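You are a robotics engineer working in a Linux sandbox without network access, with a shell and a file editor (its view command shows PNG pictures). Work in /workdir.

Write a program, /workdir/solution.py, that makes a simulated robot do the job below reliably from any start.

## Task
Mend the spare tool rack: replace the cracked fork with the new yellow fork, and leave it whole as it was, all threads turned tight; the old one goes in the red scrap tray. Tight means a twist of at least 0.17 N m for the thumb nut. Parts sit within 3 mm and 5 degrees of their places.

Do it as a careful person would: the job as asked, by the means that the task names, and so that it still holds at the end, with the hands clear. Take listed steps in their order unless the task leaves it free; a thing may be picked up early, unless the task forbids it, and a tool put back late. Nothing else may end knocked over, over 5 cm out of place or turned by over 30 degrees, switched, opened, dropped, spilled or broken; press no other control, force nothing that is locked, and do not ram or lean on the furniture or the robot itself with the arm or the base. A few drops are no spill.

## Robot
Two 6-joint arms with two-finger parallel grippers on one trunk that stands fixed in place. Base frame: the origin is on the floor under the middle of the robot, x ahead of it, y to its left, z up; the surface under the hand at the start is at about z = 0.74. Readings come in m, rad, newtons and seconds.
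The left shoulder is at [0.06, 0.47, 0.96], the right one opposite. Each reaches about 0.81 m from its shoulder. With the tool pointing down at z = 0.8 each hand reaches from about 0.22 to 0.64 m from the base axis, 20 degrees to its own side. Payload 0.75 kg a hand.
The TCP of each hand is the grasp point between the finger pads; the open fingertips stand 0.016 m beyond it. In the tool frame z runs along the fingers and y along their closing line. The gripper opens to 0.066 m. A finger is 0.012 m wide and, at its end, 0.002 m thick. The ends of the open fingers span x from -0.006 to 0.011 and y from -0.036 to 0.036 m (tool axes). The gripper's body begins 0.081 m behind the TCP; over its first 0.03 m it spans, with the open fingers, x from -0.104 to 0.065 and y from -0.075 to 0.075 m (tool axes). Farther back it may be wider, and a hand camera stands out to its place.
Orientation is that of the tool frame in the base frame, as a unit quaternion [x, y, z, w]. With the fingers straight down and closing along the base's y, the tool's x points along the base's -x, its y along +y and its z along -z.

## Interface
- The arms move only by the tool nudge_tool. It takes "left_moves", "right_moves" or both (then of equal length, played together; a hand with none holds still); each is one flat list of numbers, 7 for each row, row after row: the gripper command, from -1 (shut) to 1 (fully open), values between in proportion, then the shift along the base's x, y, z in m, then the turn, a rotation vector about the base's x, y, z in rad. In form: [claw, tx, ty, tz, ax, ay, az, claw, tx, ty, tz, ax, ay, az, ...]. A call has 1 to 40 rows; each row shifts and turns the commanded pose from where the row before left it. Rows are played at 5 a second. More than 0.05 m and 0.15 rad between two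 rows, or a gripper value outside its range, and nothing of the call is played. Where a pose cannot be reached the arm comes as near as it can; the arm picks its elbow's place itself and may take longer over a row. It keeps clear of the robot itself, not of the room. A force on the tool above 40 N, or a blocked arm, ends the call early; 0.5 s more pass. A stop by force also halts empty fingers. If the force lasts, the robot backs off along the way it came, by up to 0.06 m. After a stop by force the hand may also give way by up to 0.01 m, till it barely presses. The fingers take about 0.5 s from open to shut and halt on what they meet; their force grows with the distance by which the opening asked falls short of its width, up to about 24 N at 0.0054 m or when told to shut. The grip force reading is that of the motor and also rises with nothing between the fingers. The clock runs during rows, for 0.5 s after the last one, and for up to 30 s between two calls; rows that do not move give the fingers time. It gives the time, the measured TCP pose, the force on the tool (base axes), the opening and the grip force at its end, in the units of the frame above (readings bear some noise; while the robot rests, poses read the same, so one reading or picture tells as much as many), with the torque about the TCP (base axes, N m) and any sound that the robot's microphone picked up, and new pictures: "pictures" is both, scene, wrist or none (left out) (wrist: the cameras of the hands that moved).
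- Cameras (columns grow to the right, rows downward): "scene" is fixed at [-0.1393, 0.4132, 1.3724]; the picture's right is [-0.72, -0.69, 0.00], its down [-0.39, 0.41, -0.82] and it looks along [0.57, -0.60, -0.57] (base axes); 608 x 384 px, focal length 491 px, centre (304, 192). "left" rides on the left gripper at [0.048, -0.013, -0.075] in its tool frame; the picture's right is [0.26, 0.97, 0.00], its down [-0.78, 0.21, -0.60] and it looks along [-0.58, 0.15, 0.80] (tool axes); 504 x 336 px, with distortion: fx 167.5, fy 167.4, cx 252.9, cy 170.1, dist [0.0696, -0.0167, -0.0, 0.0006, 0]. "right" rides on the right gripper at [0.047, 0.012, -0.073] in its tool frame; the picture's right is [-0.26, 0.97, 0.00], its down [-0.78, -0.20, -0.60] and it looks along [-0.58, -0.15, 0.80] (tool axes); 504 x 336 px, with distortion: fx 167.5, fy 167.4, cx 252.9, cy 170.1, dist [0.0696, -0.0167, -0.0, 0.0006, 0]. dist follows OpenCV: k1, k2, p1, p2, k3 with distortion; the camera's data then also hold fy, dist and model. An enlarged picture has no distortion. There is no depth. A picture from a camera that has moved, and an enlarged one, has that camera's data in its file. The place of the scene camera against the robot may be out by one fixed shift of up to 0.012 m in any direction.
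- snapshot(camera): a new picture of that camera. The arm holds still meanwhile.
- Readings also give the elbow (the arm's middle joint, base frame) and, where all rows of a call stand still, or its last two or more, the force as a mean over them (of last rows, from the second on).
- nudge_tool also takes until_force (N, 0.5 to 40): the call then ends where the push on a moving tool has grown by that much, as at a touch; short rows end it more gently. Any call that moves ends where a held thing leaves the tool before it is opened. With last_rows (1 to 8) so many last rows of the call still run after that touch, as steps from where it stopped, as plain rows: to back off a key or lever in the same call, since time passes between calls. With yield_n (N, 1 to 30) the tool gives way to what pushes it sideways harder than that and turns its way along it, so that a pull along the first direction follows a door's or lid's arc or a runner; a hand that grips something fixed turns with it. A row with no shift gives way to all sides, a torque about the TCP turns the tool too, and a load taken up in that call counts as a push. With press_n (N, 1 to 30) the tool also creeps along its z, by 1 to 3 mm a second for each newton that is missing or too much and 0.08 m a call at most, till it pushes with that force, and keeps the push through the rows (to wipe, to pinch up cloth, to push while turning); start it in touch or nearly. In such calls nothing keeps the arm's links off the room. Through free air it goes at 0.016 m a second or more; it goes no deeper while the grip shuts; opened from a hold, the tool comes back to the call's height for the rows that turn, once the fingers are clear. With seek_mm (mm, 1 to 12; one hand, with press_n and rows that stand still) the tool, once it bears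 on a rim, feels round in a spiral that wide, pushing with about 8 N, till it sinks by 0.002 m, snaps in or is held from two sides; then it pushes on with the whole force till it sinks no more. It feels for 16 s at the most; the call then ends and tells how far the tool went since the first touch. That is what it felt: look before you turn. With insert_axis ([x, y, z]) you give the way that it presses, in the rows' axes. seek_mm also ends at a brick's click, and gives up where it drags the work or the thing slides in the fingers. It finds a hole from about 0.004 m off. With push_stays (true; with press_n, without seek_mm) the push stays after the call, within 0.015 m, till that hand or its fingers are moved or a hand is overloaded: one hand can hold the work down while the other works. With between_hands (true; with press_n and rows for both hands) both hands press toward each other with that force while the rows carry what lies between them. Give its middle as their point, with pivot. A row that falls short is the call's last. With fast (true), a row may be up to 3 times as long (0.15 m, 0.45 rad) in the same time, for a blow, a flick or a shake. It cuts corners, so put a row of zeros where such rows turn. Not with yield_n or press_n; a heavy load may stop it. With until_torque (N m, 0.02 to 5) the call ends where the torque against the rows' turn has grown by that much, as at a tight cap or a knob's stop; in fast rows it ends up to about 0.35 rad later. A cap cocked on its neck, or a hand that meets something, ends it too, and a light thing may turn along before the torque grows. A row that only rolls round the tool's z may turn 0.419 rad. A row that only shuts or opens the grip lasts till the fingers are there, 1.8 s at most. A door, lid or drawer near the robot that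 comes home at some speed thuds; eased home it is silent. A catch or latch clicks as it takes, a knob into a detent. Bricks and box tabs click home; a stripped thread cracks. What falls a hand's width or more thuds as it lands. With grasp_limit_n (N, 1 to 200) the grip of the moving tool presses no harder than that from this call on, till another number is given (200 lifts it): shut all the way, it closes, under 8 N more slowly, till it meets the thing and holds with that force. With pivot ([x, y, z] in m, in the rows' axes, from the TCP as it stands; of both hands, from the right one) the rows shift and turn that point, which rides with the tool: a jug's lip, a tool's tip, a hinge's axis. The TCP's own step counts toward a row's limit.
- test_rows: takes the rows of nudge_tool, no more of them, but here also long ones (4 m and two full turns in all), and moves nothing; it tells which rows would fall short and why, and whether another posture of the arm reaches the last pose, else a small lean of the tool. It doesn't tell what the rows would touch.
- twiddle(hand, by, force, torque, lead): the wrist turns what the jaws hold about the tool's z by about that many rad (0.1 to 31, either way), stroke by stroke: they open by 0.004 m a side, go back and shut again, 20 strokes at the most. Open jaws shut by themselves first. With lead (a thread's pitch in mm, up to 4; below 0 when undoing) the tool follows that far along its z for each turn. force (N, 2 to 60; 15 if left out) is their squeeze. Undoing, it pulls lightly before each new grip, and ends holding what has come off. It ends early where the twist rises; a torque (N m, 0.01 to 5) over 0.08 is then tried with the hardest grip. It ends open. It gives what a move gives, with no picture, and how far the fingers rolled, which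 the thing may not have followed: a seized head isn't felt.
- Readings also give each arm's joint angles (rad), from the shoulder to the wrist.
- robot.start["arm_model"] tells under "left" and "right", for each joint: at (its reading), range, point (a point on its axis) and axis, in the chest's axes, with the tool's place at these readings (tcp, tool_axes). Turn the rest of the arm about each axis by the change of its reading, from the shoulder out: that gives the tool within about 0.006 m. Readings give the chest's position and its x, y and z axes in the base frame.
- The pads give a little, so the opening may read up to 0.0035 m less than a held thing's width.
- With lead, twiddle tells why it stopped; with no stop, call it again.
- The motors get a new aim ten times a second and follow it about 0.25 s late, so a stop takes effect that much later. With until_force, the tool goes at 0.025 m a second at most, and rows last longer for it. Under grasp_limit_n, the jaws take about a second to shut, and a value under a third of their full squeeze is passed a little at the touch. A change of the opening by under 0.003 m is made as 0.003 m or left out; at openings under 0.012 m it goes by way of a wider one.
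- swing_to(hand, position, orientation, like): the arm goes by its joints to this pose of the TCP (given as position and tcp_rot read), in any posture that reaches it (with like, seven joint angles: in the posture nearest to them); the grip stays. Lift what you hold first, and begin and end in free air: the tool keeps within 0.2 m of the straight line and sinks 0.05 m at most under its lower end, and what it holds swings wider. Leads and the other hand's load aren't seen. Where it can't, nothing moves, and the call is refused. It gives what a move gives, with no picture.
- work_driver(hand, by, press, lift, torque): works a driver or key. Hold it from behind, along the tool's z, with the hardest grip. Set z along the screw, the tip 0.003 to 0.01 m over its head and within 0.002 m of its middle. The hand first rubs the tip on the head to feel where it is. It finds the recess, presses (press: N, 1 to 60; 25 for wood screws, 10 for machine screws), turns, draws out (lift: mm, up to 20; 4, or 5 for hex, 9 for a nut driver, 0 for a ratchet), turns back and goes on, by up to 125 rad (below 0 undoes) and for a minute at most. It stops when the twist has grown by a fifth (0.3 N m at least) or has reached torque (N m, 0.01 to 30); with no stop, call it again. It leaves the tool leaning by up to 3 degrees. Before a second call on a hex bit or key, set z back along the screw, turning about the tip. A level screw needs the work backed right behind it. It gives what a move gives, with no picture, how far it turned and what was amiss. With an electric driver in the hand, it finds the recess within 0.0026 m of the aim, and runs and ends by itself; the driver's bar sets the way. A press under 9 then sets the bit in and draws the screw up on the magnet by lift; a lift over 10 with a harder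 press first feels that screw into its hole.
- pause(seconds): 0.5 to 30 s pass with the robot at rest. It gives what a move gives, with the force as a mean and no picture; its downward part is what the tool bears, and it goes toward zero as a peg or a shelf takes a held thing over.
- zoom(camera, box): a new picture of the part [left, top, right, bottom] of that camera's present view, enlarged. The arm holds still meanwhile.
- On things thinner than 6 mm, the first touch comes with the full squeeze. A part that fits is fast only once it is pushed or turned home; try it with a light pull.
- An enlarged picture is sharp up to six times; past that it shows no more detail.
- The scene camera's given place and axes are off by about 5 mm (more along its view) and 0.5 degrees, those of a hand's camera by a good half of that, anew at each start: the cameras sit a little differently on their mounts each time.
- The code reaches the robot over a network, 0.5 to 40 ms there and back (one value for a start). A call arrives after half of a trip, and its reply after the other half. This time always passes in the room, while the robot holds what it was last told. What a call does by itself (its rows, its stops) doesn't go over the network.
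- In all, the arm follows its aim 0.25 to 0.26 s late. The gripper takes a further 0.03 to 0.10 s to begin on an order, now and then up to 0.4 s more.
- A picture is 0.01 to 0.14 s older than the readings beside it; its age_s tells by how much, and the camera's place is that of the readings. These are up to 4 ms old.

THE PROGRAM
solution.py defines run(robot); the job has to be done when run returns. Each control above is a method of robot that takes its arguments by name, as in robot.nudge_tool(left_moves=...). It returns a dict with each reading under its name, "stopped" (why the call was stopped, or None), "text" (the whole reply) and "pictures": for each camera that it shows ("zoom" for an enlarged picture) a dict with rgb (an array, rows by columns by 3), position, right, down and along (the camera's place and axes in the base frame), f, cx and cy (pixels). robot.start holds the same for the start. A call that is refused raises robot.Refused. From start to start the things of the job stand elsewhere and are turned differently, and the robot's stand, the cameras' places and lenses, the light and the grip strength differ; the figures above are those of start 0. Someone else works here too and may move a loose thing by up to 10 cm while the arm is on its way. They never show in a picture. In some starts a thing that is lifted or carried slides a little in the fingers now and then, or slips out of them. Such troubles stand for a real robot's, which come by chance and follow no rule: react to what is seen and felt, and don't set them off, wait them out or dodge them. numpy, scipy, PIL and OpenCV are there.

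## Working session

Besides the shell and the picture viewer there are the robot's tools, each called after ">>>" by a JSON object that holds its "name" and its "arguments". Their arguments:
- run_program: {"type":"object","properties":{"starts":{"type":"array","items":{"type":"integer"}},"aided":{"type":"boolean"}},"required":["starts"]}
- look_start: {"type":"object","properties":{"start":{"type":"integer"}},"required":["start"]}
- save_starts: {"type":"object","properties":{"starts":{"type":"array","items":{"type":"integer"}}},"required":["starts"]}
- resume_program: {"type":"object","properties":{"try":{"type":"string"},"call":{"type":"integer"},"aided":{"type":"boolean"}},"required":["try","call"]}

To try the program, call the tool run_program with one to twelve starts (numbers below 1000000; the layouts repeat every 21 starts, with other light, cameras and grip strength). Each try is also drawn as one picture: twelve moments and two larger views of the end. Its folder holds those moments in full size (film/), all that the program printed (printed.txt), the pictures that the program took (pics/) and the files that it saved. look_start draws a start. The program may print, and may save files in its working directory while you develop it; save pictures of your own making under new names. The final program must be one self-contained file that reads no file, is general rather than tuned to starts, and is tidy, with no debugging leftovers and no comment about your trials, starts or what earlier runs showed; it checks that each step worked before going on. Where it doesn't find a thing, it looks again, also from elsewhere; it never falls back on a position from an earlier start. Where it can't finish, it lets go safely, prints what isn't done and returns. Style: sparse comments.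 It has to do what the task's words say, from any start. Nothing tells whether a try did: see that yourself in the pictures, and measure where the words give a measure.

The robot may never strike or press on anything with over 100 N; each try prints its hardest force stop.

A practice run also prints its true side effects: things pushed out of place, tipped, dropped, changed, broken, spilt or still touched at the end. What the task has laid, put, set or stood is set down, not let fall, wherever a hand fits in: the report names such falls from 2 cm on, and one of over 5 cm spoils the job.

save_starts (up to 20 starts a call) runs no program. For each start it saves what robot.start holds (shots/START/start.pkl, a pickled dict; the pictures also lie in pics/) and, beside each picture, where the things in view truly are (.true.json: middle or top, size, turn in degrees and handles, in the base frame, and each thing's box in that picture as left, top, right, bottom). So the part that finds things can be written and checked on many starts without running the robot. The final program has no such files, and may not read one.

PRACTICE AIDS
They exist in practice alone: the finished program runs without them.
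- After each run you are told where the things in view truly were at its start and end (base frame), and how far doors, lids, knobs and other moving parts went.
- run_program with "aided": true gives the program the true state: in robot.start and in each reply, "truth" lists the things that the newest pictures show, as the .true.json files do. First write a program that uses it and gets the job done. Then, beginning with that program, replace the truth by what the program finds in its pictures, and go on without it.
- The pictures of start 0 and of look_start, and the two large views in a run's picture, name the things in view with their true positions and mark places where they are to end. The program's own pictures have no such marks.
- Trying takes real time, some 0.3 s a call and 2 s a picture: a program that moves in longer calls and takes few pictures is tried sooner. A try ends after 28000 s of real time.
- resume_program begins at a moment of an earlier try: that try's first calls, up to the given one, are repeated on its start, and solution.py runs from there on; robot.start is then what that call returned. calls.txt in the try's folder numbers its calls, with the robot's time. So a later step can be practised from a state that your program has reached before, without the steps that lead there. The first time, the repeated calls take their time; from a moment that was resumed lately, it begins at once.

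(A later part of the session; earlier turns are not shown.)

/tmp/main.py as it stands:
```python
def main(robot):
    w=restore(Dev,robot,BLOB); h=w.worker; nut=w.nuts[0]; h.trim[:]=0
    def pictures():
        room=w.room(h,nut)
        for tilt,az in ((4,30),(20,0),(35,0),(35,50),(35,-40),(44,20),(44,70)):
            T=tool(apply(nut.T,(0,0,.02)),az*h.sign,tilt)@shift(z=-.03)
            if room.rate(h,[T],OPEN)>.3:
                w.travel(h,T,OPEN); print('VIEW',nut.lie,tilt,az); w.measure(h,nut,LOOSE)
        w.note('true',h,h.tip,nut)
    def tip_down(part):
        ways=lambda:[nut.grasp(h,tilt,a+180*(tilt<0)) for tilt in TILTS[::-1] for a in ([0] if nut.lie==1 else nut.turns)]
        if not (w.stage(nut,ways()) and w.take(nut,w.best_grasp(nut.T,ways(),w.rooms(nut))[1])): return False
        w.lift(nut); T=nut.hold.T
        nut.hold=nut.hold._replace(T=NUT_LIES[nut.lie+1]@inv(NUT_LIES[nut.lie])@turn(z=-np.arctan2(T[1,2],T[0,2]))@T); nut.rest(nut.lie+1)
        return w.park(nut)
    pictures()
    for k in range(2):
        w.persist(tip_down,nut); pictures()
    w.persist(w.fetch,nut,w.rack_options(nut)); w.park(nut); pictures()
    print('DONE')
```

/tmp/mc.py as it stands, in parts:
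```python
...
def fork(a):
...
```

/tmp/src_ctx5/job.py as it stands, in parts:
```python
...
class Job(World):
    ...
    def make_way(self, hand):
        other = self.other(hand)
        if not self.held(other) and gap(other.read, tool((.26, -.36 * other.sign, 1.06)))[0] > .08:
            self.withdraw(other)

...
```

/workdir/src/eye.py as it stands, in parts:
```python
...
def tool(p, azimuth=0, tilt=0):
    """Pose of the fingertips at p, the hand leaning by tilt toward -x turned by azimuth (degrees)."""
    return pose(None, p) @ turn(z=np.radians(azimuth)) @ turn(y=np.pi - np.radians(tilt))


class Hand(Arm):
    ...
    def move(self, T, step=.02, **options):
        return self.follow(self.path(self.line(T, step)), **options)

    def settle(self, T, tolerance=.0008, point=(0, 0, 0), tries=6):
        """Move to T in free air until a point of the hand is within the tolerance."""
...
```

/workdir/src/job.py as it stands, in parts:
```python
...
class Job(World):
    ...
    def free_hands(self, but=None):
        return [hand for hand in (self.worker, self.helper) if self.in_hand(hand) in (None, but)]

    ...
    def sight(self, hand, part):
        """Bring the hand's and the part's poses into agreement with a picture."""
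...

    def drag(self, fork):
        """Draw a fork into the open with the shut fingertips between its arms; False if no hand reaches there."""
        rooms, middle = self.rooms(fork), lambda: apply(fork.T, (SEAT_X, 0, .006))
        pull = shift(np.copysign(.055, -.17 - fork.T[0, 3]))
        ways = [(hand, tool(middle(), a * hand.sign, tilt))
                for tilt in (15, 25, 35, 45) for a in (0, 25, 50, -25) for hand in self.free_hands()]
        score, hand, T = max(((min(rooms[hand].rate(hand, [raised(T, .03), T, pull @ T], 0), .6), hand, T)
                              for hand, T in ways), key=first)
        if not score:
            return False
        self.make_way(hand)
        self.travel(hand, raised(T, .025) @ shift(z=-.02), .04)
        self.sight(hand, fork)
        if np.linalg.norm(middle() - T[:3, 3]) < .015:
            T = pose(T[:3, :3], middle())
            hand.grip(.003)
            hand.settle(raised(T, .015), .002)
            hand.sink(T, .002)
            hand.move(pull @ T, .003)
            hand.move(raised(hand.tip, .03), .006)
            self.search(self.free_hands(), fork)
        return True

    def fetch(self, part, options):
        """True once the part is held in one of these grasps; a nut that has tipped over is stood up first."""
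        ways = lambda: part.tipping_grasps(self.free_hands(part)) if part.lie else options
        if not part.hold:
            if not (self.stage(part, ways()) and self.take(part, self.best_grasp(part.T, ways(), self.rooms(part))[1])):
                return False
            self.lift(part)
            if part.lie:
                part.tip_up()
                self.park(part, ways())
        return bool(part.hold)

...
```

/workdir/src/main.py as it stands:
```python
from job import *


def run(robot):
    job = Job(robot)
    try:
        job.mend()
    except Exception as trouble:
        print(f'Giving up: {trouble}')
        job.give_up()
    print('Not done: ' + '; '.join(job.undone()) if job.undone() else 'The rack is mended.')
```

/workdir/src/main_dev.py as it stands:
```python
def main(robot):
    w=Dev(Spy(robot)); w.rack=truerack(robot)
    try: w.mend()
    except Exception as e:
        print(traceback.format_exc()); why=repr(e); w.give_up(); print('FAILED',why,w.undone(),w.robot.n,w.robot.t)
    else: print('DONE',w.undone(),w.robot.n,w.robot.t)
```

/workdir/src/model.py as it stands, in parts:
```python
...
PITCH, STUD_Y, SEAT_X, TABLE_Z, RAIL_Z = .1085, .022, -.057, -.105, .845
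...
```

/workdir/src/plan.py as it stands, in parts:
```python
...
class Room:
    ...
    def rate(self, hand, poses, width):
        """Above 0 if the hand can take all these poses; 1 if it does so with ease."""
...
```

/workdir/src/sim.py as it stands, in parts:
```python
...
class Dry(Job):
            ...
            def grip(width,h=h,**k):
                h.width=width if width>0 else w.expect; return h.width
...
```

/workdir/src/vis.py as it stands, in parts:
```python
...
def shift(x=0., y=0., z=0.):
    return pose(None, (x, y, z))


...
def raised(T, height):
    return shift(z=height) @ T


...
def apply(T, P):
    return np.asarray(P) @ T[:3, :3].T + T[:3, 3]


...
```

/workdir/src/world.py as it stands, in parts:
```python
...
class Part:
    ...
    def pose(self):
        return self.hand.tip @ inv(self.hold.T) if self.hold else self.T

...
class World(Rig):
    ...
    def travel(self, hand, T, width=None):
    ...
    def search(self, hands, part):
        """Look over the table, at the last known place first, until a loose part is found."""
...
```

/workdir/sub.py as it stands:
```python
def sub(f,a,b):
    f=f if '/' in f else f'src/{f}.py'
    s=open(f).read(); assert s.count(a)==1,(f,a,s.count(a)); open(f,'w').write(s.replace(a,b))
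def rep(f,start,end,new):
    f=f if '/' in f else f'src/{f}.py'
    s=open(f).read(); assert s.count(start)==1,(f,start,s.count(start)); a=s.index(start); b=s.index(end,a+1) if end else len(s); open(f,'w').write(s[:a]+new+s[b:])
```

```bash
cd /workdir; cat > /tmp/e.py <<'E'
from sub import *
rep('src/job.py','    def drag(self, fork):','    def fetch(self','''    def drag(self, fork):
        """Draw a fork into the open with the shut fingertips, between its arms or on its plate; False if out of reach."""
        rooms, best = self.rooms(fork), (0.,)
        outward = np.copysign(1, -.17 - apply(fork.T, (-.03, 0, 0))[0])
        pulls = [shift(outward * d * np.cos(a), d * np.sin(a)) for d in (.055, .035) for a in (0, .8, -.8)]
        for x, pull, tilt, a, hand in product((SEAT_X, -.01, .015), pulls, (15, 25, 35, 45),
                                              (0, 25, 50, -25, 80, -45), self.free_hands()):
            T = tool(apply(fork.T, (x, 0, .006)), a * hand.sign, tilt)
            if best[0] < .55 and (x > SEAT_X or fork.T[:3, 0] @ pull[:3, 3] > -.6 * np.linalg.norm(pull[:3, 3])):
                best = max(best, (rooms[hand].rate(hand, [T, raised(T, .03), pull @ T], 0), hand, x, T, pull), key=first)
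        if not best[0]:
            return False
        _, hand, x, T, pull = best
        self.make_way(hand)
        self.travel(hand, raised(T, .025) @ shift(z=-.02), .04)
        self.sight(hand, fork)
        point = apply(fork.T, (x, 0, .006))
        if np.linalg.norm(point - T[:3, 3]) < .015:
            T = pose(T[:3, :3], point)
            hand.grip(.003)
            hand.settle(raised(T, .012), .002)
            hand.move(T, .003, force=(0, 0, -3 * (x > SEAT_X)))
            hand.move(pull @ T, .003, force=(0, 0, -3 * (x > SEAT_X)))
            hand.move(raised(hand.tip, .03), .006)
            self.search(self.free_hands(), fork)
        return True

''')
E
PYTHONPATH=. python3 /tmp/e.py; OMP_NUM_THREADS=1 python3 /tmp/mc.py fork "range(1,5)" "[0,8,14,16,18]"
```

```text
0 1 ok [ -82.5   97.7 -105. ] [  0.    0.  -51.1] cpu 28 worst 0 drag True l:new (-127,-20)
0 2 ok [ -92.4  117.4 -105. ] [  0.    0.  -45.9] cpu 30 worst 12 drag True l:new (-178,-96)
0 3 ok [-139.4  131.  -105. ] [  0.    0.  -25.2] cpu 15 worst 17 l:new (-127,-80)
0 4 ok [-197.9   85.  -105. ] [  0.    0.  -52.1] cpu 17 worst 3 l:new (-158,56)
8 1 FAIL there is no free way [ -76.7   20.6 -105. ] [ 0.   0.  -6.6] cpu 16 worst 9 r:new (-138,-56)
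8 2 ok [-176.2  -31.2 -105. ] [0.  0.  2.8] cpu 0 worst 1000 
8 3 ok [-145.7   -5.5 -105. ] [0.  0.  0.1] cpu 0 worst 1000 
8 4 ok [-135.2  -29.7 -105. ] [0.  0.  3.9] cpu 0 worst 1000 
14 1 ok [-153.2  252.9 -105. ] [  0.    0.  129.6] cpu 0 worst 1000 
14 2 ok [-142.7  123.7 -105. ] [  0.    0.  147.3] cpu 38 worst 12 drag True l:new (-200,47)
14 3 ok [-228.8  202.9 -105. ] [  0.    0.  151.3] cpu 25 worst 17 l:new (-136,124)
14 4 ok [-166.7  244.8 -105. ] [  0.    0.  126.9] cpu 0 worst 1000 
16 1 ok [-130.6  -67.5 -105. ] [  -0.    -0.  -109.2] cpu 26 worst 17 drag True r:new (-191,-96)
16 2 ok [-112.2  -18.7 -105. ] [  -0.   -0. -110.] cpu 41 worst -8 drag True drag True r:new (-191,-96)
16 3 FAIL the new fork lies out of reach [ -99.1  -11.9 -105. ] [  0.    0.  -79.5] cpu 38 worst 8 drag True drag True drag False
16 4 ok [-147.5 -114.1 -105. ] [  -0.    -0.  -120.1] cpu 17 worst 24 l:new (-191,-96)
18 1 ok [-178.1  -24.9 -105. ] [  -0.    -0.  -151.3] cpu 7 worst 16 r:new (-178,-116)
18 2 ok [-190.9   83.9 -105. ] [  -0.    -0.  -120.8] cpu 9 worst 15 l:new (-193,24)
18 3 ok [-103.   -2. -105.] [  -0.    -0.  -107.8] cpu 19 worst 14 drag True drag True r:new (-136,-104)
18 4 ok [-135.6    0.  -105. ] [  -0.    -0.  -121.8] cpu 13 worst 18 drag True r:new (-178,-156)
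there is no free way
the new fork lies out of reach
```

```bash
cd /workdir; cp /tmp/main.py src/main_tip.py; cp src/main_dev.py /tmp/main.py; sh mk.sh; wc -l solution.py; cat src/dev.py src/head.py mk.sh
```

```text
2089 solution.py
class Dev(Job):
    def note(self,what,hand,G,part):
        s='%3d %5.0f %-9s %s w%.1f'%(self.robot.n,self.robot.t,what,off(hand,G),hand.width*1000)
        if what.split()[0] in TRUE and getattr(self,'rack',None) is not None:
            self.robot.snapshot(camera=hand.name); c={'cracked fork':(-.018,0,.0045),'new fork':(-.018,0,.0045),'clamp strip':(0,0,.004),'thumb nut':(0,0,.007),'tool holder':(0,0,.004)}[part.name]
            P=part.pose@shift(*c); s+=' | %s | %s'%(fmt(P),tru(self,{'new fork':'yellow fork'}.get(part.name,part.name),P[:3,3],.03))
        print(s)
    def persist(self,step,*a):
        t=time.process_time(); name=step.__name__+'_'+'_'.join(getattr(x,'name','').split(' ')[0] for x in a[:1])
        print('=== %s call %d t %.0f'%(name,self.robot.n,self.robot.t)); dump(self,'%d_%s'%(self.robot.n,name)); super().persist(step,*a)
    def keep(self,hand,part=None,T=None):
        items=self.items(lambda p:p is not part)+(part.items(T) if part else [])+[(m,hand.tip@L) for m,L in fingers(hand.width)]
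        CAMS[self.robot.n]=(hand.tip@hand.mount,[(REG[id(m)],L) for m,L in items],hand.tip); pickle.dump(CAMS,open('cams.pkl','wb'))
    def spot(self,hand,part,view):
        ok=super().spot(hand,part,view); print('    spot',self.robot.n,part.name,ok and fmt(part.T)); self.keep(hand); return ok
    def measure(self,hand,part,*a,**k):
        T,share=super().measure(hand,part,*a,**k); self.keep(hand,part,T); print('    measure',self.robot.n,part.name,'%.2f'%share,fmt(inv(part.pose@part.grip)@T@part.grip)); return T,share
    def look(self,hand,least=.5):
        T=hand.tip; share=hand.locate(self.items(lambda p: p.mounted), self.held(hand), least=least); self.keep(hand); print('    look',self.robot.n,'%.2f'%share,off(hand,T)); return share>least
CAMS={}; REG={id(eval(k)):k for k in 'NUT_SHAPES[0] NUT_SHAPES[1] NUT_SHAPES[2] FORK OLD_FORK STRIP NUT STUD RAIL BASE TABLE_TOP'.split()+['HOLDER[%d]'%i for i in range(len(HOLDER))]+['TRAY[%d]'%i for i in range(5)]+['FINGERS[%d][%d]'%(s,i) for s in(-1,1) for i in range(3)]}
TRUE={'held','lies','pulled','out','parked','down','over','probe','seat','true'}
import builtins, traceback
LOG=[]
def print(*a,**k):
    s=' '.join(str(x) for x in a); LOG.append(s); open('log.txt','a').write(s+'\n')
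def run(robot):
    t=time.process_time()
    try: main(robot)
    except Exception as e: print(traceback.format_exc()); LOG.append(repr(e))
    builtins.print(LOG[-1][:200],'| cpu',int(time.process_time()-t))
def _wrap():
    follow,play,swing=Arm.follow,Arm.play,Arm.swing
    def rec(**k): pickle.dump(k,open('servo.pkl','ab'))
    def f(self,path,*a,**k): self._aim=(np.array(path),k); r=follow(self,path,*a,**k); self._aim=None; return r
    def p(self,steps,**k):
        q0,c0,tr=self.q.copy(),self.cmd.copy(),self.trim.copy(); r=play(self,steps,**k)
        rec(n=self.rig.robot.n,t=self.rig.robot.t,name=self.name,q0=q0,c0=c0,trim=tr,steps=np.array([s[0] for s in steps]),q=self.q.copy(),cmd=self.cmd.copy(),aim=getattr(self,'_aim',None),ok=r,load=self.load,force=self.force,width=self.width,text=self.rig.robot.last['text'][:300],tip=self.tip); return r
    def s(self,q):
        q0,c0=self.q.copy(),self.cmd.copy(); swing(self,q); rec(n=self.rig.robot.n,t=self.rig.robot.t,name=self.name,q0=q0,c0=c0,q=self.q.copy(),cmd=self.cmd.copy(),swing=True)
    Arm.follow,Arm.play,Arm.swing=f,p,s
_wrap()
import base64, pickle, time, zlib
np.set_printoptions(precision=1, suppress=True, linewidth=170)
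def fmt(T):
    v=untwist(T); return '%s %s'%(v[:3]*1000, np.degrees(v[3:]))
def off(a,T):
    return '%s %s'%((a.tip[:3,3]-T[:3,3])*1000, np.degrees(untwist(a.tip@inv(T))[3:]))
class Spy:
    def __init__(self,robot,n=0):
        self.r,self.start,self.Refused,self.n,self.t,self.truth=robot,robot.start,robot.Refused,n,0,{}
        self.last=robot.start
    def __getattr__(self,k):
        def f(**a):
            self.n+=1; r=getattr(self.r,k)(**a); self.t=r.get('time_s',self.t); self.last=r
            if 'sound' in r['text'] or 'heard' in r['text']: print('   SOUND',self.n,[l for l in r['text'].split('\n') if 'sound' in l or 'heard' in l])
            return r
        return f
def truerack(robot):
    f=[t for t in robot.start.get('truth',[]) if t['name']=='cracked fork']
    return pose(None,f[0]['centre'])@turn(z=np.radians(f[0]['yaw']-90))@shift(.018,0,-.004) if f else None
def tru(w,name,near=None,r=.05):
    out=[]
    if getattr(w,'rack',None) is None: return out
    for t in w.robot.last.get('truth',[]):
        if 'centre' not in t: continue
        c=apply(inv(w.rack),t['centre'])
        if name in t['name'] and (near is None or np.linalg.norm(c[:2]-near[:2])<r):
            out.append('%s yaw %.0f tilt %s'%(c*1000,(t['yaw']-np.degrees(np.arctan2(w.rack[1,0],w.rack[0,0]))-90+180)%360-180,t['tilt']))
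    return out
PLAIN=(int,float,bool,str,np.ndarray,np.generic,tuple,dict,type(None))
def dump(w,name=None):
    objs=[w]+w.hands+w.parts
    ix=lambda v:[i for i,x in enumerate(objs) if x is v][0]
    def enc(o): return {k:(('@',ix(v)) if any(v is x for x in objs) else ('G',ix(v.hand),v.T,v.width) if isinstance(v,Grasp) else v) for k,v in o.__dict__.items() if k not in ('_aim','reply','grip','home','width','depth','turns','height') and (isinstance(v,PLAIN) or any(v is x for x in objs))}
    pickle.dump((w.robot.n,[enc(o) for o in objs]),open('ck_%s.pkl'%(name or w.robot.n),'wb'))
def restore(cls,robot,blob):
    n,st=pickle.loads(zlib.decompress(base64.b64decode(blob)))
    spy=Spy(robot,n); fake=dict(robot.start); z=dict(rgb=np.zeros((8,8,3),np.uint8),f=1,cx=1,cy=1,right=[1,0,0],down=[0,1,0],along=[0,0,1],position=[0,0,0])
    fake['pictures']={'left':z,'right':z}
    if 'left_position' not in fake: fake.update(robot.pause(seconds=.5)); fake['pictures']={'left':z,'right':z}; spy.n+=1
    spy.start=fake; w=cls(spy); objs=[w]+w.hands+w.parts
    for o,d in zip(objs,st):
        for k,v in d.items():
            tag=v[0] if isinstance(v,tuple) and v and isinstance(v[0],str) else None
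            setattr(o,k,objs[v[1]] if tag=='@' else Grasp(objs[v[1]],*v[2:]) if tag=='G' else v)
    for h in w.hands: h.note(fake)
    for n in w.nuts: n.rest(n.lie)
    for h in w.hands: h.swing(h.q-h.lag(h.q,0))
    return w
python3 build.py vis model arm eye find plan world job head src/dev.py ${1:-/tmp/main.py} && python3 -c "import solution"
```

>>> {"name": "run_program", "arguments": {"starts": [102,108,112,113,114,115], "aided": true}}

```text
start 102: the program ran to its end; ended at 2227 s after 1183 calls; force stops 5, the hardest at 40 N; side effects: none; picture: runs/036_start102/film.png
truly, at the start (base frame, m): yellow fork middle [0.497, 0.112, 0.849], turned 90.0 degrees; clamp strip middle [0.515, 0.112, 0.858], turned -90.0 degrees; spare tool holder middle [0.458, 0.112, 0.849], turned -90.0 degrees; yellow fork middle [0.393, 0.063, 0.744], turned -41.0 degrees; clamp strip middle [0.515, 0.003, 0.858], turned -90.0 degrees; spare tool holder middle [0.458, 0.003, 0.849], turned -90.0 degrees; yellow fork middle [0.497, -0.105, 0.849], turned 90.0 degrees; clamp strip middle [0.515, -0.105, 0.858], turned -90.0 degrees; spare tool holder middle [0.458, -0.105, 0.849], turned -90.0 degrees; thumb nut middle [0.515, 0.134, 0.869], turned -90.0 degrees; thumb nut middle [0.515, 0.09, 0.869], turned -90.0 degrees; thumb nut middle [0.515, 0.025, 0.869], turned -90.0 degrees; thumb nut middle [0.515, -0.019, 0.869], turned -90.0 degrees; thumb nut middle [0.515, -0.083, 0.869], turned -90.0 degrees; thumb nut middle [0.515, -0.127, 0.869], turned -90.0 degrees; cracked fork middle [0.497, 0.003, 0.849], turned 90.0 degrees
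truly, at the end (base frame, m): yellow fork middle [0.497, 0.112, 0.849], turned 90.0 degrees; clamp strip middle [0.515, 0.112, 0.858], turned -90.0 degrees; spare tool holder middle [0.458, 0.112, 0.849], turned -90.0 degrees; yellow fork middle [0.498, 0.004, 0.849], turned 90.0 degrees; clamp strip middle [0.516, 0.004, 0.858], turned -90.0 degrees; spare tool holder middle [0.458, 0.004, 0.849], turned -90.0 degrees; yellow fork middle [0.497, -0.105, 0.849], turned 90.0 degrees; clamp strip middle [0.515, -0.105, 0.858], turned -90.0 degrees; spare tool holder middle [0.458, -0.105, 0.849], turned -90.0 degrees; thumb nut middle [0.515, 0.134, 0.869], turned -90.0 degrees; thumb nut middle [0.515, 0.09, 0.869], turned -90.0 degrees; thumb nut middle [0.515, 0.025, 0.869], turned 32.0 degrees; thumb nut middle [0.515, -0.019, 0.869], turned -27.0 degrees; thumb nut middle [0.515, -0.083, 0.869], turned -90.0 degrees; thumb nut middle [0.515, -0.127, 0.869], turned -90.0 degrees; cracked fork middle [0.403, -0.275, 0.748], turned -91.0 degrees
DONE [] 1183 2227.0 | cpu 87

start 108: the program ran to its end; ended at 2023 s after 1046 calls; force stops 2, the hardest at 40 N; side effects: none; picture: runs/036_start108/film.png
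truly, at the start (base frame, m): yellow fork middle [0.447, 0.111, 0.849], turned 90.0 degrees; clamp strip middle [0.465, 0.111, 0.858], turned -90.0 degrees; spare tool holder middle [0.408, 0.111, 0.849], turned -90.0 degrees; yellow fork middle [0.297, 0.082, 0.744], turned 93.0 degrees; clamp strip middle [0.465, 0.003, 0.858], turned -90.0 degrees; spare tool holder middle [0.408, 0.003, 0.849], turned -90.0 degrees; yellow fork middle [0.447, -0.106, 0.849], turned 90.0 degrees; clamp strip middle [0.465, -0.106, 0.858], turned -90.0 degrees; spare tool holder middle [0.408, -0.106, 0.849], turned -90.0 degrees; thumb nut middle [0.465, 0.134, 0.869], turned -90.0 degrees; thumb nut middle [0.465, 0.09, 0.869], turned -90.0 degrees; thumb nut middle [0.465, 0.025, 0.869], turned -90.0 degrees; thumb nut middle [0.465, -0.019, 0.869], turned -90.0 degrees; thumb nut middle [0.465, -0.083, 0.869], turned -90.0 degrees; thumb nut middle [0.465, -0.127, 0.869], turned -90.0 degrees; cracked fork middle [0.447, 0.003, 0.849], turned 90.0 degrees
truly, at the end (base frame, m): yellow fork middle [0.447, 0.111, 0.849], turned 90.0 degrees; clamp strip middle [0.465, 0.111, 0.858], turned -90.0 degrees; spare tool holder middle [0.408, 0.111, 0.849], turned -90.0 degrees; yellow fork middle [0.448, 0.004, 0.849], turned 90.0 degrees; clamp strip middle [0.466, 0.004, 0.858], turned -90.0 degrees; spare tool holder middle [0.407, 0.004, 0.849], turned -89.0 degrees; yellow fork middle [0.447, -0.106, 0.849], turned 90.0 degrees; clamp strip middle [0.465, -0.106, 0.858], turned -90.0 degrees; spare tool holder middle [0.408, -0.106, 0.849], turned -90.0 degrees; thumb nut middle [0.465, 0.134, 0.869], turned -90.0 degrees; thumb nut middle [0.465, 0.09, 0.869], turned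 -90.0 degrees; thumb nut middle [0.465, 0.025, 0.869], turned 73.0 degrees; thumb nut middle [0.465, -0.019, 0.869], turned 61.0 degrees; thumb nut middle [0.465, -0.083, 0.869], turned -90.0 degrees; thumb nut middle [0.465, -0.127, 0.869], turned -90.0 degrees; cracked fork middle [0.352, -0.277, 0.748], turned -91.0 degrees
DONE [] 1046 2022.9 | cpu 72

start 112: the program ran to its end; ended at 279 s after 140 calls; force stops 0; side effects: spare holder on the floor; picture: runs/036_start112/film.png
truly, at the start (base frame, m): yellow fork middle [0.497, 0.111, 0.849], turned 90.0 degrees; clamp strip middle [0.515, 0.111, 0.858], turned -90.0 degrees; spare tool holder middle [0.458, 0.111, 0.849], turned -90.0 degrees; yellow fork middle [0.374, 0.176, 0.744], turned -152.0 degrees; clamp strip middle [0.515, 0.003, 0.858], turned -90.0 degrees; spare tool holder middle [0.458, 0.003, 0.849], turned -90.0 degrees; yellow fork middle [0.497, -0.106, 0.849], turned 90.0 degrees; clamp strip middle [0.515, -0.106, 0.858], turned -90.0 degrees; spare tool holder middle [0.458, -0.106, 0.849], turned -90.0 degrees; thumb nut middle [0.515, 0.134, 0.869], turned -90.0 degrees; thumb nut middle [0.515, 0.09, 0.869], turned -90.0 degrees; thumb nut middle [0.515, 0.025, 0.869], turned -90.0 degrees; thumb nut middle [0.515, -0.019, 0.869], turned -90.0 degrees; thumb nut middle [0.515, -0.083, 0.869], turned -90.0 degrees; thumb nut middle [0.515, -0.127, 0.869], turned -90.0 degrees; cracked fork middle [0.497, 0.003, 0.849], turned 90.0 degrees
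truly, at the end (base frame, m): yellow fork middle [0.497, 0.111, 0.849], turned 90.0 degrees; spare tool holder middle [0.458, 0.111, 0.849], turned -90.0 degrees; yellow fork middle [0.356, 0.053, 0.744], turned -155.0 degrees; clamp strip middle [0.515, 0.003, 0.858], turned -90.0 degrees; spare tool holder middle [0.436, -0.06, 0.023], turned 89.0 degrees; yellow fork middle [0.497, -0.106, 0.849], turned 90.0 degrees; clamp strip middle [0.515, -0.106, 0.858], turned -90.0 degrees; spare tool holder middle [0.458, -0.106, 0.849], turned -90.0 degrees; thumb nut middle [0.515, -0.019, 0.869], turned -90.0 degrees; thumb nut middle [0.515, -0.083, 0.869], turned -90.0 degrees; thumb nut middle [0.515, -0.127, 0.869], turned -90.0 degrees; cracked fork middle [0.497, 0.003, 0.849], turned 90.0 degrees; red scrap tray top [0.418, -0.277, 0.744], turned -90.0 degrees; long arbor middle [0.378, -0.507, 0.835], turned -90.0 degrees; long arbor middle [0.468, -0.507, 0.835], turned -65.0 degrees; left sprung finger middle [0.437, -0.13, 0.849], turned to -0.0 degrees (shut 0.0, open 16.0)
truly, parts that move: left sprung finger turns from 0 (shut) to 16 (open) degrees: -0 at the start, -0 to -0 on the way, -0 at the end
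FAILED Trouble('the robot refuses: it found no way there; nothing moved') ['the cracked fork is not in the scrap tray', 'the new fork is not on the rack', 'the tool holder is not in its seat'] 140 279 | cpu 39

start 113: the program ran to its end; ended at 2093 s after 1098 calls; force stops 0; side effects: none; picture: runs/036_start113/film.png
truly, at the start (base frame, m): yellow fork middle [0.447, 0.011, 0.849], turned 90.0 degrees; clamp strip middle [0.465, 0.011, 0.858], turned -90.0 degrees; spare tool holder middle [0.408, 0.011, 0.849], turned -90.0 degrees; yellow fork middle [0.341, -0.145, 0.744], turned 99.0 degrees; clamp strip middle [0.465, -0.097, 0.858], turned -90.0 degrees; spare tool holder middle [0.408, -0.097, 0.849], turned -90.0 degrees; yellow fork middle [0.447, -0.206, 0.849], turned 90.0 degrees; clamp strip middle [0.465, -0.206, 0.858], turned -90.0 degrees; spare tool holder middle [0.408, -0.206, 0.849], turned -90.0 degrees; thumb nut middle [0.465, 0.034, 0.869], turned -90.0 degrees; thumb nut middle [0.465, -0.01, 0.869], turned -90.0 degrees; thumb nut middle [0.465, -0.075, 0.869], turned -90.0 degrees; thumb nut middle [0.465, -0.119, 0.869], turned -90.0 degrees; thumb nut middle [0.465, -0.183, 0.869], turned -90.0 degrees; thumb nut middle [0.465, -0.227, 0.869], turned -90.0 degrees; cracked fork middle [0.447, -0.097, 0.849], turned 90.0 degrees
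truly, at the end (base frame, m): yellow fork middle [0.447, 0.011, 0.849], turned 90.0 degrees; clamp strip middle [0.465, 0.011, 0.858], turned -90.0 degrees; spare tool holder middle [0.408, 0.011, 0.849], turned -90.0 degrees; yellow fork middle [0.448, -0.096, 0.849], turned 90.0 degrees; clamp strip middle [0.465, -0.096, 0.858], turned -90.0 degrees; spare tool holder middle [0.4, -0.097, 0.814], turned -100.0 degrees; yellow fork middle [0.447, -0.206, 0.849], turned 90.0 degrees; clamp strip middle [0.465, -0.206, 0.858], turned -90.0 degrees; spare tool holder middle [0.408, -0.206, 0.849], turned -90.0 degrees; thumb nut middle [0.465, 0.034, 0.869], turned -90.0 degrees; thumb nut middle [0.465, -0.01, 0.869], turned -90.0 degrees; thumb nut middle [0.465, -0.075, 0.869], turned 109.0 degrees; thumb nut middle [0.465, -0.119, 0.869], turned 50.0 degrees; thumb nut middle [0.465, -0.183, 0.869], turned -90.0 degrees; thumb nut middle [0.465, -0.227, 0.869], turned -90.0 degrees; cracked fork middle [0.39, -0.376, 0.748], turned 90.0 degrees
FAILED Trouble('the tool holder is not seen in the fork') ['the tool holder is not in its seat'] 1098 2093.0 | cpu 88

start 114: the program ran to its end; ended at 1339 s after 713 calls; force stops 0; side effects: none; picture: runs/036_start114/film.png
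truly, at the start (base frame, m): yellow fork middle [0.497, 0.112, 0.849], turned 90.0 degrees; clamp strip middle [0.515, 0.112, 0.858], turned -90.0 degrees; spare tool holder middle [0.458, 0.112, 0.849], turned -90.0 degrees; yellow fork middle [0.405, 0.175, 0.744], turned 131.0 degrees; clamp strip middle [0.515, 0.003, 0.858], turned -90.0 degrees; spare tool holder middle [0.458, 0.003, 0.849], turned -90.0 degrees; yellow fork middle [0.497, -0.105, 0.849], turned 90.0 degrees; clamp strip middle [0.515, -0.105, 0.858], turned -90.0 degrees; spare tool holder middle [0.458, -0.105, 0.849], turned -90.0 degrees; thumb nut middle [0.515, 0.134, 0.869], turned -90.0 degrees; thumb nut middle [0.515, 0.09, 0.869], turned -90.0 degrees; thumb nut middle [0.515, 0.025, 0.869], turned -90.0 degrees; thumb nut middle [0.515, -0.019, 0.869], turned -90.0 degrees; thumb nut middle [0.515, -0.083, 0.869], turned -90.0 degrees; thumb nut middle [0.515, -0.127, 0.869], turned -90.0 degrees; cracked fork middle [0.497, 0.003, 0.849], turned 90.0 degrees
truly, at the end (base frame, m): yellow fork middle [0.497, 0.112, 0.849], turned 90.0 degrees; clamp strip middle [0.515, 0.112, 0.858], turned -90.0 degrees; spare tool holder middle [0.458, 0.112, 0.849], turned -90.0 degrees; yellow fork middle [0.37, -0.081, 0.744], turned 91.0 degrees; clamp strip middle [0.372, 0.064, 0.744], turned -51.0 degrees; spare tool holder middle [0.385, 0.248, 0.763], turned -180.0 degrees; yellow fork middle [0.497, -0.105, 0.849], turned 90.0 degrees; clamp strip middle [0.515, -0.105, 0.858], turned -90.0 degrees; spare tool holder middle [0.458, -0.105, 0.849], turned -90.0 degrees; thumb nut middle [0.515, 0.134, 0.869], turned -90.0 degrees; thumb nut middle [0.515, 0.09, 0.869], turned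 -90.0 degrees; thumb nut middle [0.352, 0.005, 0.747], turned -83.0 degrees; thumb nut middle [0.351, -0.156, 0.747], turned 23.0 degrees; thumb nut middle [0.515, -0.083, 0.869], turned -90.0 degrees; cracked fork middle [0.378, -0.068, 0.754], turned 1.0 degrees; red scrap tray top [0.418, -0.277, 0.744], turned -90.0 degrees
FAILED Trouble('there is no free place for the cracked fork') ['the cracked fork is not in the scrap tray', 'the new fork is not on the rack', 'the clamp strip is not in its place', 'the thumb nuts ar | cpu 51

start 115: the program ran to its end; ended at 2399 s after 1324 calls; force stops 0; side effects: none; picture: runs/036_start115/film.png
truly, at the start (base frame, m): yellow fork middle [0.447, 0.211, 0.849], turned 90.0 degrees; clamp strip middle [0.465, 0.211, 0.858], turned -90.0 degrees; spare tool holder middle [0.408, 0.211, 0.849], turned -90.0 degrees; yellow fork middle [0.324, 0.063, 0.744], turned 64.0 degrees; clamp strip middle [0.465, 0.103, 0.858], turned -90.0 degrees; spare tool holder middle [0.408, 0.103, 0.849], turned -90.0 degrees; yellow fork middle [0.447, -0.006, 0.849], turned 90.0 degrees; clamp strip middle [0.465, -0.006, 0.858], turned -90.0 degrees; spare tool holder middle [0.408, -0.006, 0.849], turned -90.0 degrees; thumb nut middle [0.465, 0.234, 0.869], turned -90.0 degrees; thumb nut middle [0.465, 0.19, 0.869], turned -90.0 degrees; thumb nut middle [0.465, 0.125, 0.869], turned -90.0 degrees; thumb nut middle [0.465, 0.081, 0.869], turned -90.0 degrees; thumb nut middle [0.465, 0.017, 0.869], turned -90.0 degrees; thumb nut middle [0.465, -0.027, 0.869], turned -90.0 degrees; cracked fork middle [0.447, 0.103, 0.849], turned 90.0 degrees
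truly, at the end (base frame, m): yellow fork middle [0.447, 0.211, 0.849], turned 90.0 degrees; clamp strip middle [0.465, 0.211, 0.858], turned -90.0 degrees; spare tool holder middle [0.408, 0.211, 0.849], turned -90.0 degrees; yellow fork middle [0.448, 0.102, 0.849], turned 90.0 degrees; clamp strip middle [0.465, 0.102, 0.858], turned -90.0 degrees; spare tool holder middle [0.409, 0.102, 0.849], turned -90.0 degrees; yellow fork middle [0.447, -0.006, 0.849], turned 90.0 degrees; clamp strip middle [0.465, -0.006, 0.858], turned -90.0 degrees; spare tool holder middle [0.408, -0.006, 0.849], turned -90.0 degrees; thumb nut middle [0.465, 0.234, 0.869], turned -90.0 degrees; thumb nut middle [0.465, 0.19, 0.869], turned -90.0 degrees; thumb nut middle [0.465, 0.125, 0.869], turned 61.0 degrees; thumb nut middle [0.465, 0.081, 0.869], turned 43.0 degrees; thumb nut middle [0.465, 0.017, 0.869], turned -90.0 degrees; thumb nut middle [0.465, -0.027, 0.869], turned -90.0 degrees; cracked fork middle [0.351, -0.18, 0.748], turned -89.0 degrees
DONE [] 1324 2398.8 | cpu 115
```

```bash
cd /workdir; tail -60 runs/036_start112/log.txt | cut -c1-220; tail -22 runs/036_start112/calls.txt | cut -c1-200
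```

```text
 74   160 held      [ 1.3 -1.  11. ] [ 0.2  0.  -0. ] w63.0 | [-141.3  171.7  -90.1] [  1.2  -0.8 118.4] | ['[-141.  173.  -90.] yaw 118 tilt 0']
    measure 78 new fork 1.00 [ 0.3 -0.  -0.2] [-0.   0.4 -0.1]
 84   179 set True  [ 2.2 -2.9 -1. ] [-0.7 -0.4  0.3] w63.0
    measure 88 new fork 0.99 [-1.2 -1.   0.2] [ 0. -0.  0.]
 88   183 lies      [ 2.1 -2.5 32.2] [ 0.1 -0.2 -0.2] w66.0 | [-184.5   14.9 -100.3] [  0.   -0.  100.2] | ['[-183.   16. -101.] yaw 100 tilt 0']
=== pull_holder_ call 89 t 183
    look 94 0.75 [ 0.2 -0.2  0.6] [ 0. -0. -0.]
    look 97 0.64 [-0.1 -0.2  0.5] [-0.  0.  0.]
102   212 pull 0    [-28.1   0.3   0.7] [-0.1 -0.4 -0.4] w29.9
103   216 out       [-84.   -2.6  -4.2] [-0.4  0.1 -0.8] w29.9 | [-141.1   -2.7   -0.2] [-0.4  0.1 -0.8] | ['[-141.   -3.   -1.] yaw 179 tilt 179']
=== offer_holder_ call 104 t 216
    measure 106 tool holder 0.71 [-0.5 -0.5  0.4] [ 0.7 -0.8  0.2]
=== hand_over_left call 106 t 218
    look 109 0.76 [ 1.5  0.7 -0.2] [-0.1  0.1 -0.1]
    measure 110 tool holder 0.72 [-1.5  0.2  0.4] [-0.   0.1  0. ]
    measure 112 tool holder 0.81 [-0.9  0.3  0.1] [ 0.1 -0.4 -0.1]
the robot refuses: it found no way there; nothing moved
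the robot refuses: it found no way there; nothing moved
Traceback (most recent call last):
  File "solution.py", line 2086, in main
    try: w.mend()
         ~~~~~~^^
  File "solution.py", line 1948, in mend
    self.persist(self.hand_over, self.helper)
    ~~~~~~~~~~~~^^^^^^^^^^^^^^^^^^^^^^^^^^^^^
  File "solution.py", line 2051, in persist
    print('=== %s call %d t %.0f'%(name,self.robot.n,self.robot.t)); dump(self,'%d_%s'%(self.robot.n,name)); super().persist(step,*a)
                                                                                                             ~~~~~~~~~~~~~~~^^^^^^^^^
  File "solution.py", line 1302, in persist
    if step(*arguments):
       ~~~~^^^^^^^^^^^^
  File "solution.py", line 1724, in hand_over
    self.travel(hand, holder.pose @ grasp.T @ shift(z=-.06), grasp.opening + .008)
    ~~~~~~~~~~~^^^^^^^^^^^^^^^^^^^^^^^^^^^^^^^^^^^^^^^^^^^^^^^^^^^^^^^^^^^^^^^^^^^
  File "solution.py", line 922, in travel
    hand.anchor()
    ~~~~~~~~~~~^^
  File "solution.py", line 439, in anchor
    self.swing(self.cmd)
    ~~~~~~~~~~^^^^^^^^^^
  File "solution.py", line 2079, in s
    q0,c0=self.q.copy(),self.cmd.copy(); swing(self,q); rec(n=self.rig.robot.n,t=self.rig.robot.t,name=self.name,q0=q0,c0=c0,q=self.q.copy(),cmd=self.cmd.copy(),swing=True)
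                                         ~~~~~^^^^^^^^
  File "solution.py", line 432, in swing
    self.rig.call('swing_to', hand=self.name, position=T[:3, 3].tolist(), like=np.insert(q, 2, 0).tolist(),
    ~~~~~~~~~~~~~^^^^^^^^^^^^^^^^^^^^^^^^^^^^^^^^^^^^^^^^^^^^^^^^^^^^^^^^^^^^^^^^^^^^^^^^^^^^^^^^^^^^^^^^^^
  File "solution.py", line 621, in call
    raise Trouble(f'the robot refuses: {refusal}') from None
<run_path>.Trouble: the robot refuses: it found no way there; nothing moved

=== bring_holder_ call 116 t 230
=== hang_holder_ call 116 t 230
the robot refuses: it found no way there; nothing moved
the robot refuses: it found no way there; nothing moved
the robot refuses: it found no way there; nothing moved
   SOUND 131 ['heard: thud']
   SOUND 132 ['heard: thud, thud, thud']
FAILED Trouble('the robot refuses: it found no way there; nothing moved') ['the cracked fork is not in the scrap tray', 'the new fork is not on the rack', 'the tool holder is not in its seat'] 140 279.0
113 230.3 s nudge_tool
114 239.6 s nudge_tool
115 241.2 s nudge_tool
116 242.7 s nudge_tool
117 244.2 s nudge_tool
118 245.8 s nudge_tool
119 247.3 s nudge_tool
120 248.8 s nudge_tool
121 250.4 s nudge_tool
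122 251.9 s nudge_tool
123 252.6 s nudge_tool
124 253.5 s nudge_tool
125 254.3 s nudge_tool
126 255.3 s nudge_tool
127 257.4 s nudge_tool
128 258.1 s swing_to
129 267.9 s nudge_tool
130 268.8 s nudge_tool
131 269.5 s nudge_tool
132 271.9 s nudge_tool
133 272.6 s swing_to
134 279.0 s nudge_tool
```

View /workdir/runs/036_start112/film.png

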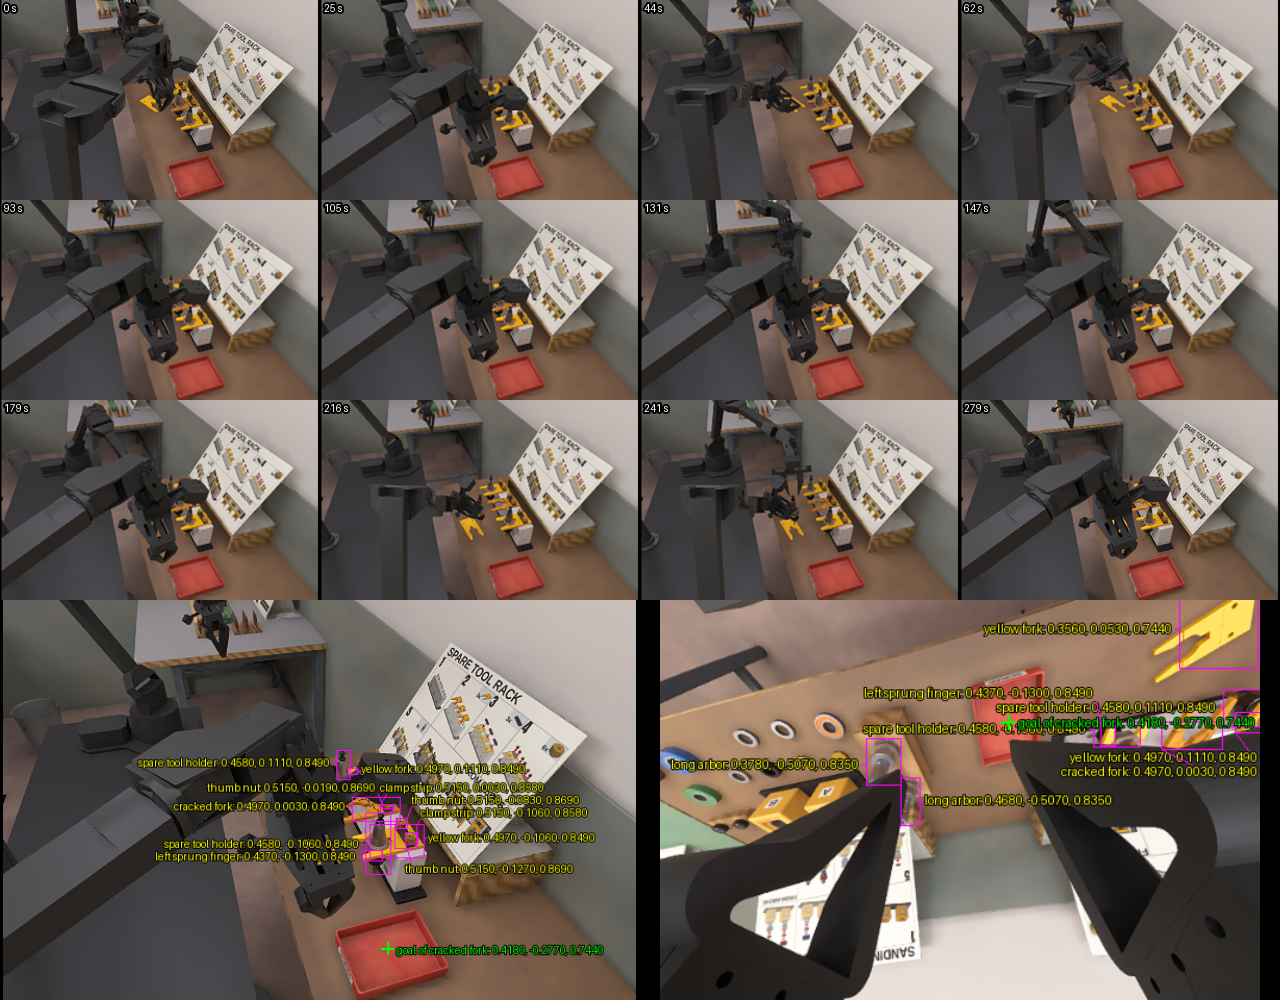

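```bash
cd /workdir; grep -n "=== bring_holder" runs/036_start113/log.txt | head -2; awk '/=== bring_holder/{f=1} f' runs/036_start113/log.txt | grep -v "^  File\|^    [a-z~^].*(\|~~\|\^\^" | head -60 | cut -c1-220; echo; grep -v "measure\|look\|turned\|ready" runs/036_start114/log.txt | tail -50 | cut -c1-200
```

```text
806:=== bring_holder_ call 995 t 1931
=== bring_holder_ call 995 t 1931
    look 1001 0.54 [-0.2  0.2 -0.1] [-0.1  0.  -0.2]
    measure 1002 tool holder 0.72 [ 1.9 -1.3 -5.1] [-0.4 -0.4  0.3]
    measure 1007 tool holder 0.27 [ 0.2 -0.2  0. ] [-0.1 -0.   0. ]
1009  1966 true at   [0.1 0.6 0.9] [0.2 0.1 0.1] w50.0 | [-165.    86.5   14.8] [-0.5 -1.1 -0.1] | ['[-163.   86.    8.] yaw 162 tilt 178']
1011  1967 true gripped [ 0.7 -0.8  0.7] [ 0.1  0.2 -0.3] w27.8 | [-165.9   86.1   14.5] [-0.6 -0.9  0.1] | ['[-164.   88.    8.] yaw 163 tilt 179']
1017  1973 true handed [ 2.  -1.   1.8] [ 0.2  0.  -0.6] w27.8 | [-163.7   85.8   17.8] [-0.2 -1.2 -0.6] | ['[-162.   88.    9.] yaw 163 tilt 178']
=== hang_holder_ call 1018 t 1973
    measure 1021 tool holder 0.10 [-0. -0.  0.] [-0.  0. -0.]
1022  1984 true      [1.5 0.5 0.3] [ 0.1 -0.5 -0.7] w27.8 | [-148.4    0.6   10.8] [ 0.1 -0.5 -0.7] | ['[-147.    2.    2.] yaw 162 tilt 179']
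    look 1027 0.70 [-0.2  0.4 -0.1] [-0.1 -0.  -0.1]
    measure 1028 tool holder 0.14 [-0. -0. -0.] [ 0. -0.  0.]
1035  1999 true before [-0.1 -0.   0. ] [-0.2 -0.1 -0.1] w27.8 | [-110.1   -0.1    5.5] [-0.2 -0.1 -0.1] | ['[-108.    1.   -2.] yaw 163 tilt 179']
1037  2000 true -0.1 [-0.9  0.6 -1.2] [-0.2 -0.1  0.1] w27.8 | [-100.8    0.5    4.3] [-0.2 -0.1  0.1] | ['[-100.    1.   -4.] yaw 163 tilt 179']
1039  2002 true -0.091 [-3.6  1.9 -0.8] [-0.   0.2  0.5] w27.8 | [-94.7   1.9   4.7] [-0.   0.2  0.5] | ['[-98.   1.  -3.] yaw 166 tilt 167']
1041  2004 true -0.083 [-5.6  4.3 -3.3] [-0.3  0.5  1. ] w27.4 | [-88.7   4.1   2.2] [-0.3  0.5  1. ] | ['[-95.   1.  -5.] yaw 169 tilt 157']
    measure 1043 tool holder 0.21 [-0.1 -0.1  0.2] [-0.4 -0.4 -0.2]
1047  2010 true back [0. 0. 0.] [0. 0. 0.] w50.3 | [-90.1   0.    4. ] [0. 0. 0.] | ['[-65.   0. -31.] yaw 170 tilt 156']
=== seat_holder_ call 1048 t 2010
    look 1052 0.78 [-0.4  0.4 -0.2] [-0.1  0.  -0.1]
    measure 1053 tool holder 0.11 [ 0.1 -0.   0. ] [0. 0. 0.]
    measure 1054 tool holder 0.07 [-0.  0. -0.] [-0. -0.  0.]
    measure 1055 tool holder 0.19 [-8.3  0.  -0.1] [-0.  0.  0.]
    measure 1056 tool holder 0.17 [0.1 0.  0. ] [ 0. -0.  0.]
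    measure 1057 tool holder 0.18 [0. 0. 0.] [-0.  0. -0.]
the tool holder is not seen in the fork
    look 1063 0.49 [ 0.3 -0.1  0.1] [-0.2 -0.1 -0.1]
    look 1065 0.65 [-0.3  0.6  0.2] [-0.1  0.  -0.1]
    look 1068 0.78 [-0.2  0.4  0.1] [0.  0.1 0. ]
    measure 1069 tool holder 0.23 [3.6 0.  0. ] [-0. -0.  0.]
    measure 1070 tool holder 0.06 [-0.  0. -0.] [-0. -0. -0.]
    measure 1071 tool holder 0.06 [-0.2  0.  -0. ] [-0. -0. -0.]
    measure 1072 tool holder 0.13 [ 0.3 -0.   0. ] [ 0. -0. -0.]
    measure 1073 tool holder 0.15 [-0. -0. -0.] [ 0.  0. -0.]
the tool holder is not seen in the fork
    look 1079 0.49 [0.4 0.2 0.2] [-0.1 -0.1 -0.1]
    look 1081 0.66 [-0.3  0.8  0.3] [ 0.  0. -0.]
    look 1084 0.79 [-0.4  0.5  0.1] [-0.  -0.  -0.1]
    measure 1085 tool holder 0.19 [ 3.3 -0.   0. ] [-0. -0. -0.]
    measure 1086 tool holder 0.06 [ 0. -0.  0.] [ 0.  0. -0.]
    measure 1087 tool holder 0.10 [-0.1  0.  -0. ] [-0. -0.  0.]
    measure 1088 tool holder 0.17 [0.2 0.  0. ] [ 0. -0.  0.]
    measure 1089 tool holder 0.24 [3.6 0.  0. ] [ 0. -0.  0.]
Traceback (most recent call last):
<run_path>.Trouble: the tool holder is not seen in the fork

FAILED Trouble('the tool holder is not seen in the fork') ['the tool holder is not in its seat'] 1098 2093.0

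643  1204 lift      [ 0.  -0.2 20.3] [-0.2  0.2 -0. ] w63.4
644  1206 lift      [-0.4 -0.4 31.1] [-0.   0.1  0. ] w63.4
645  1206 held      [-0.1 -0.5 31.2] [ 0.1  0.2 -0. ] w63.4 | [-17.6   0.4  35.1] [0.3 0.6 0.2] | ['[-18.   1.  36.] yaw 0 tilt 0']
the scrap tray is not where it should be
Traceback (most recent call last):
  File "solution.py", line 1302, in persist
    if step(*arguments):
       ~~~~^^^^^^^^^^^^
  File "solution.py", line 1446, in dismount
    return self.put_away() if part is self.old else self.park(part, self.rack_options(part))
           ~~~~~~~~~~~~~^^
  File "solution.py", line 1927, in put_away
    return self.discard()
           ~~~~~~~~~~~~^^
  File "solution.py", line 1918, in discard
    self.sight(hand, tray)
    ~~~~~~~~~~^^^^^^^^^^^^
  File "solution.py", line 1183, in sight
    raise Lost(part)
<run_path>.Lost: the scrap tray is not where it should be

During handling of the above exception, another exception occurred:

Traceback (most recent call last):
  File "solution.py", line 2086, in main
    try: w.mend()
         ~~~~~~^^
  File "solution.py", line 1951, in mend
    self.persist(self.dismount, part)
    ~~~~~~~~~~~~^^^^^^^^^^^^^^^^^^^^^
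  File "solution.py", line 2051, in persist
    print('=== %s call %d t %.0f'%(name,self.robot.n,self.robot.t)); dump(self,'%d_%s'%(self.robot.n,name)); super().persist(step,*a)
                                                                                                             ~~~~~~~~~~~~~~~^^^^^^^^^
  File "solution.py", line 1306, in persist
    self.recover(lost.part)
    ~~~~~~~~~~~~^^^^^^^^^^^
  File "solution.py", line 1321, in recover
    self.park(self.in_hand(self.worker))
    ~~~~~~~~~^^^^^^^^^^^^^^^^^^^^^^^^^^^
  File "solution.py", line 1427, in park
    if not part.hold or self.set_down(part, self.free_place(part, options)):
                                            ~~~~~~~~~~~~~~~^^^^^^^^^^^^^^^
  File "solution.py", line 1169, in free_place
    raise Trouble(f'there is no free place for the {part.name}')
<run_path>.Trouble: there is no free place for the cracked fork

=== park_cracked call 651 t 1227
there is no free place for the cracked fork
there is no free place for the cracked fork
FAILED Trouble('there is no free place for the cracked fork') ['the cracked fork is not in the scrap tray', 'the new fork is not on the rack', 'the clamp strip is not in its place', 'the thumb nuts ar
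```

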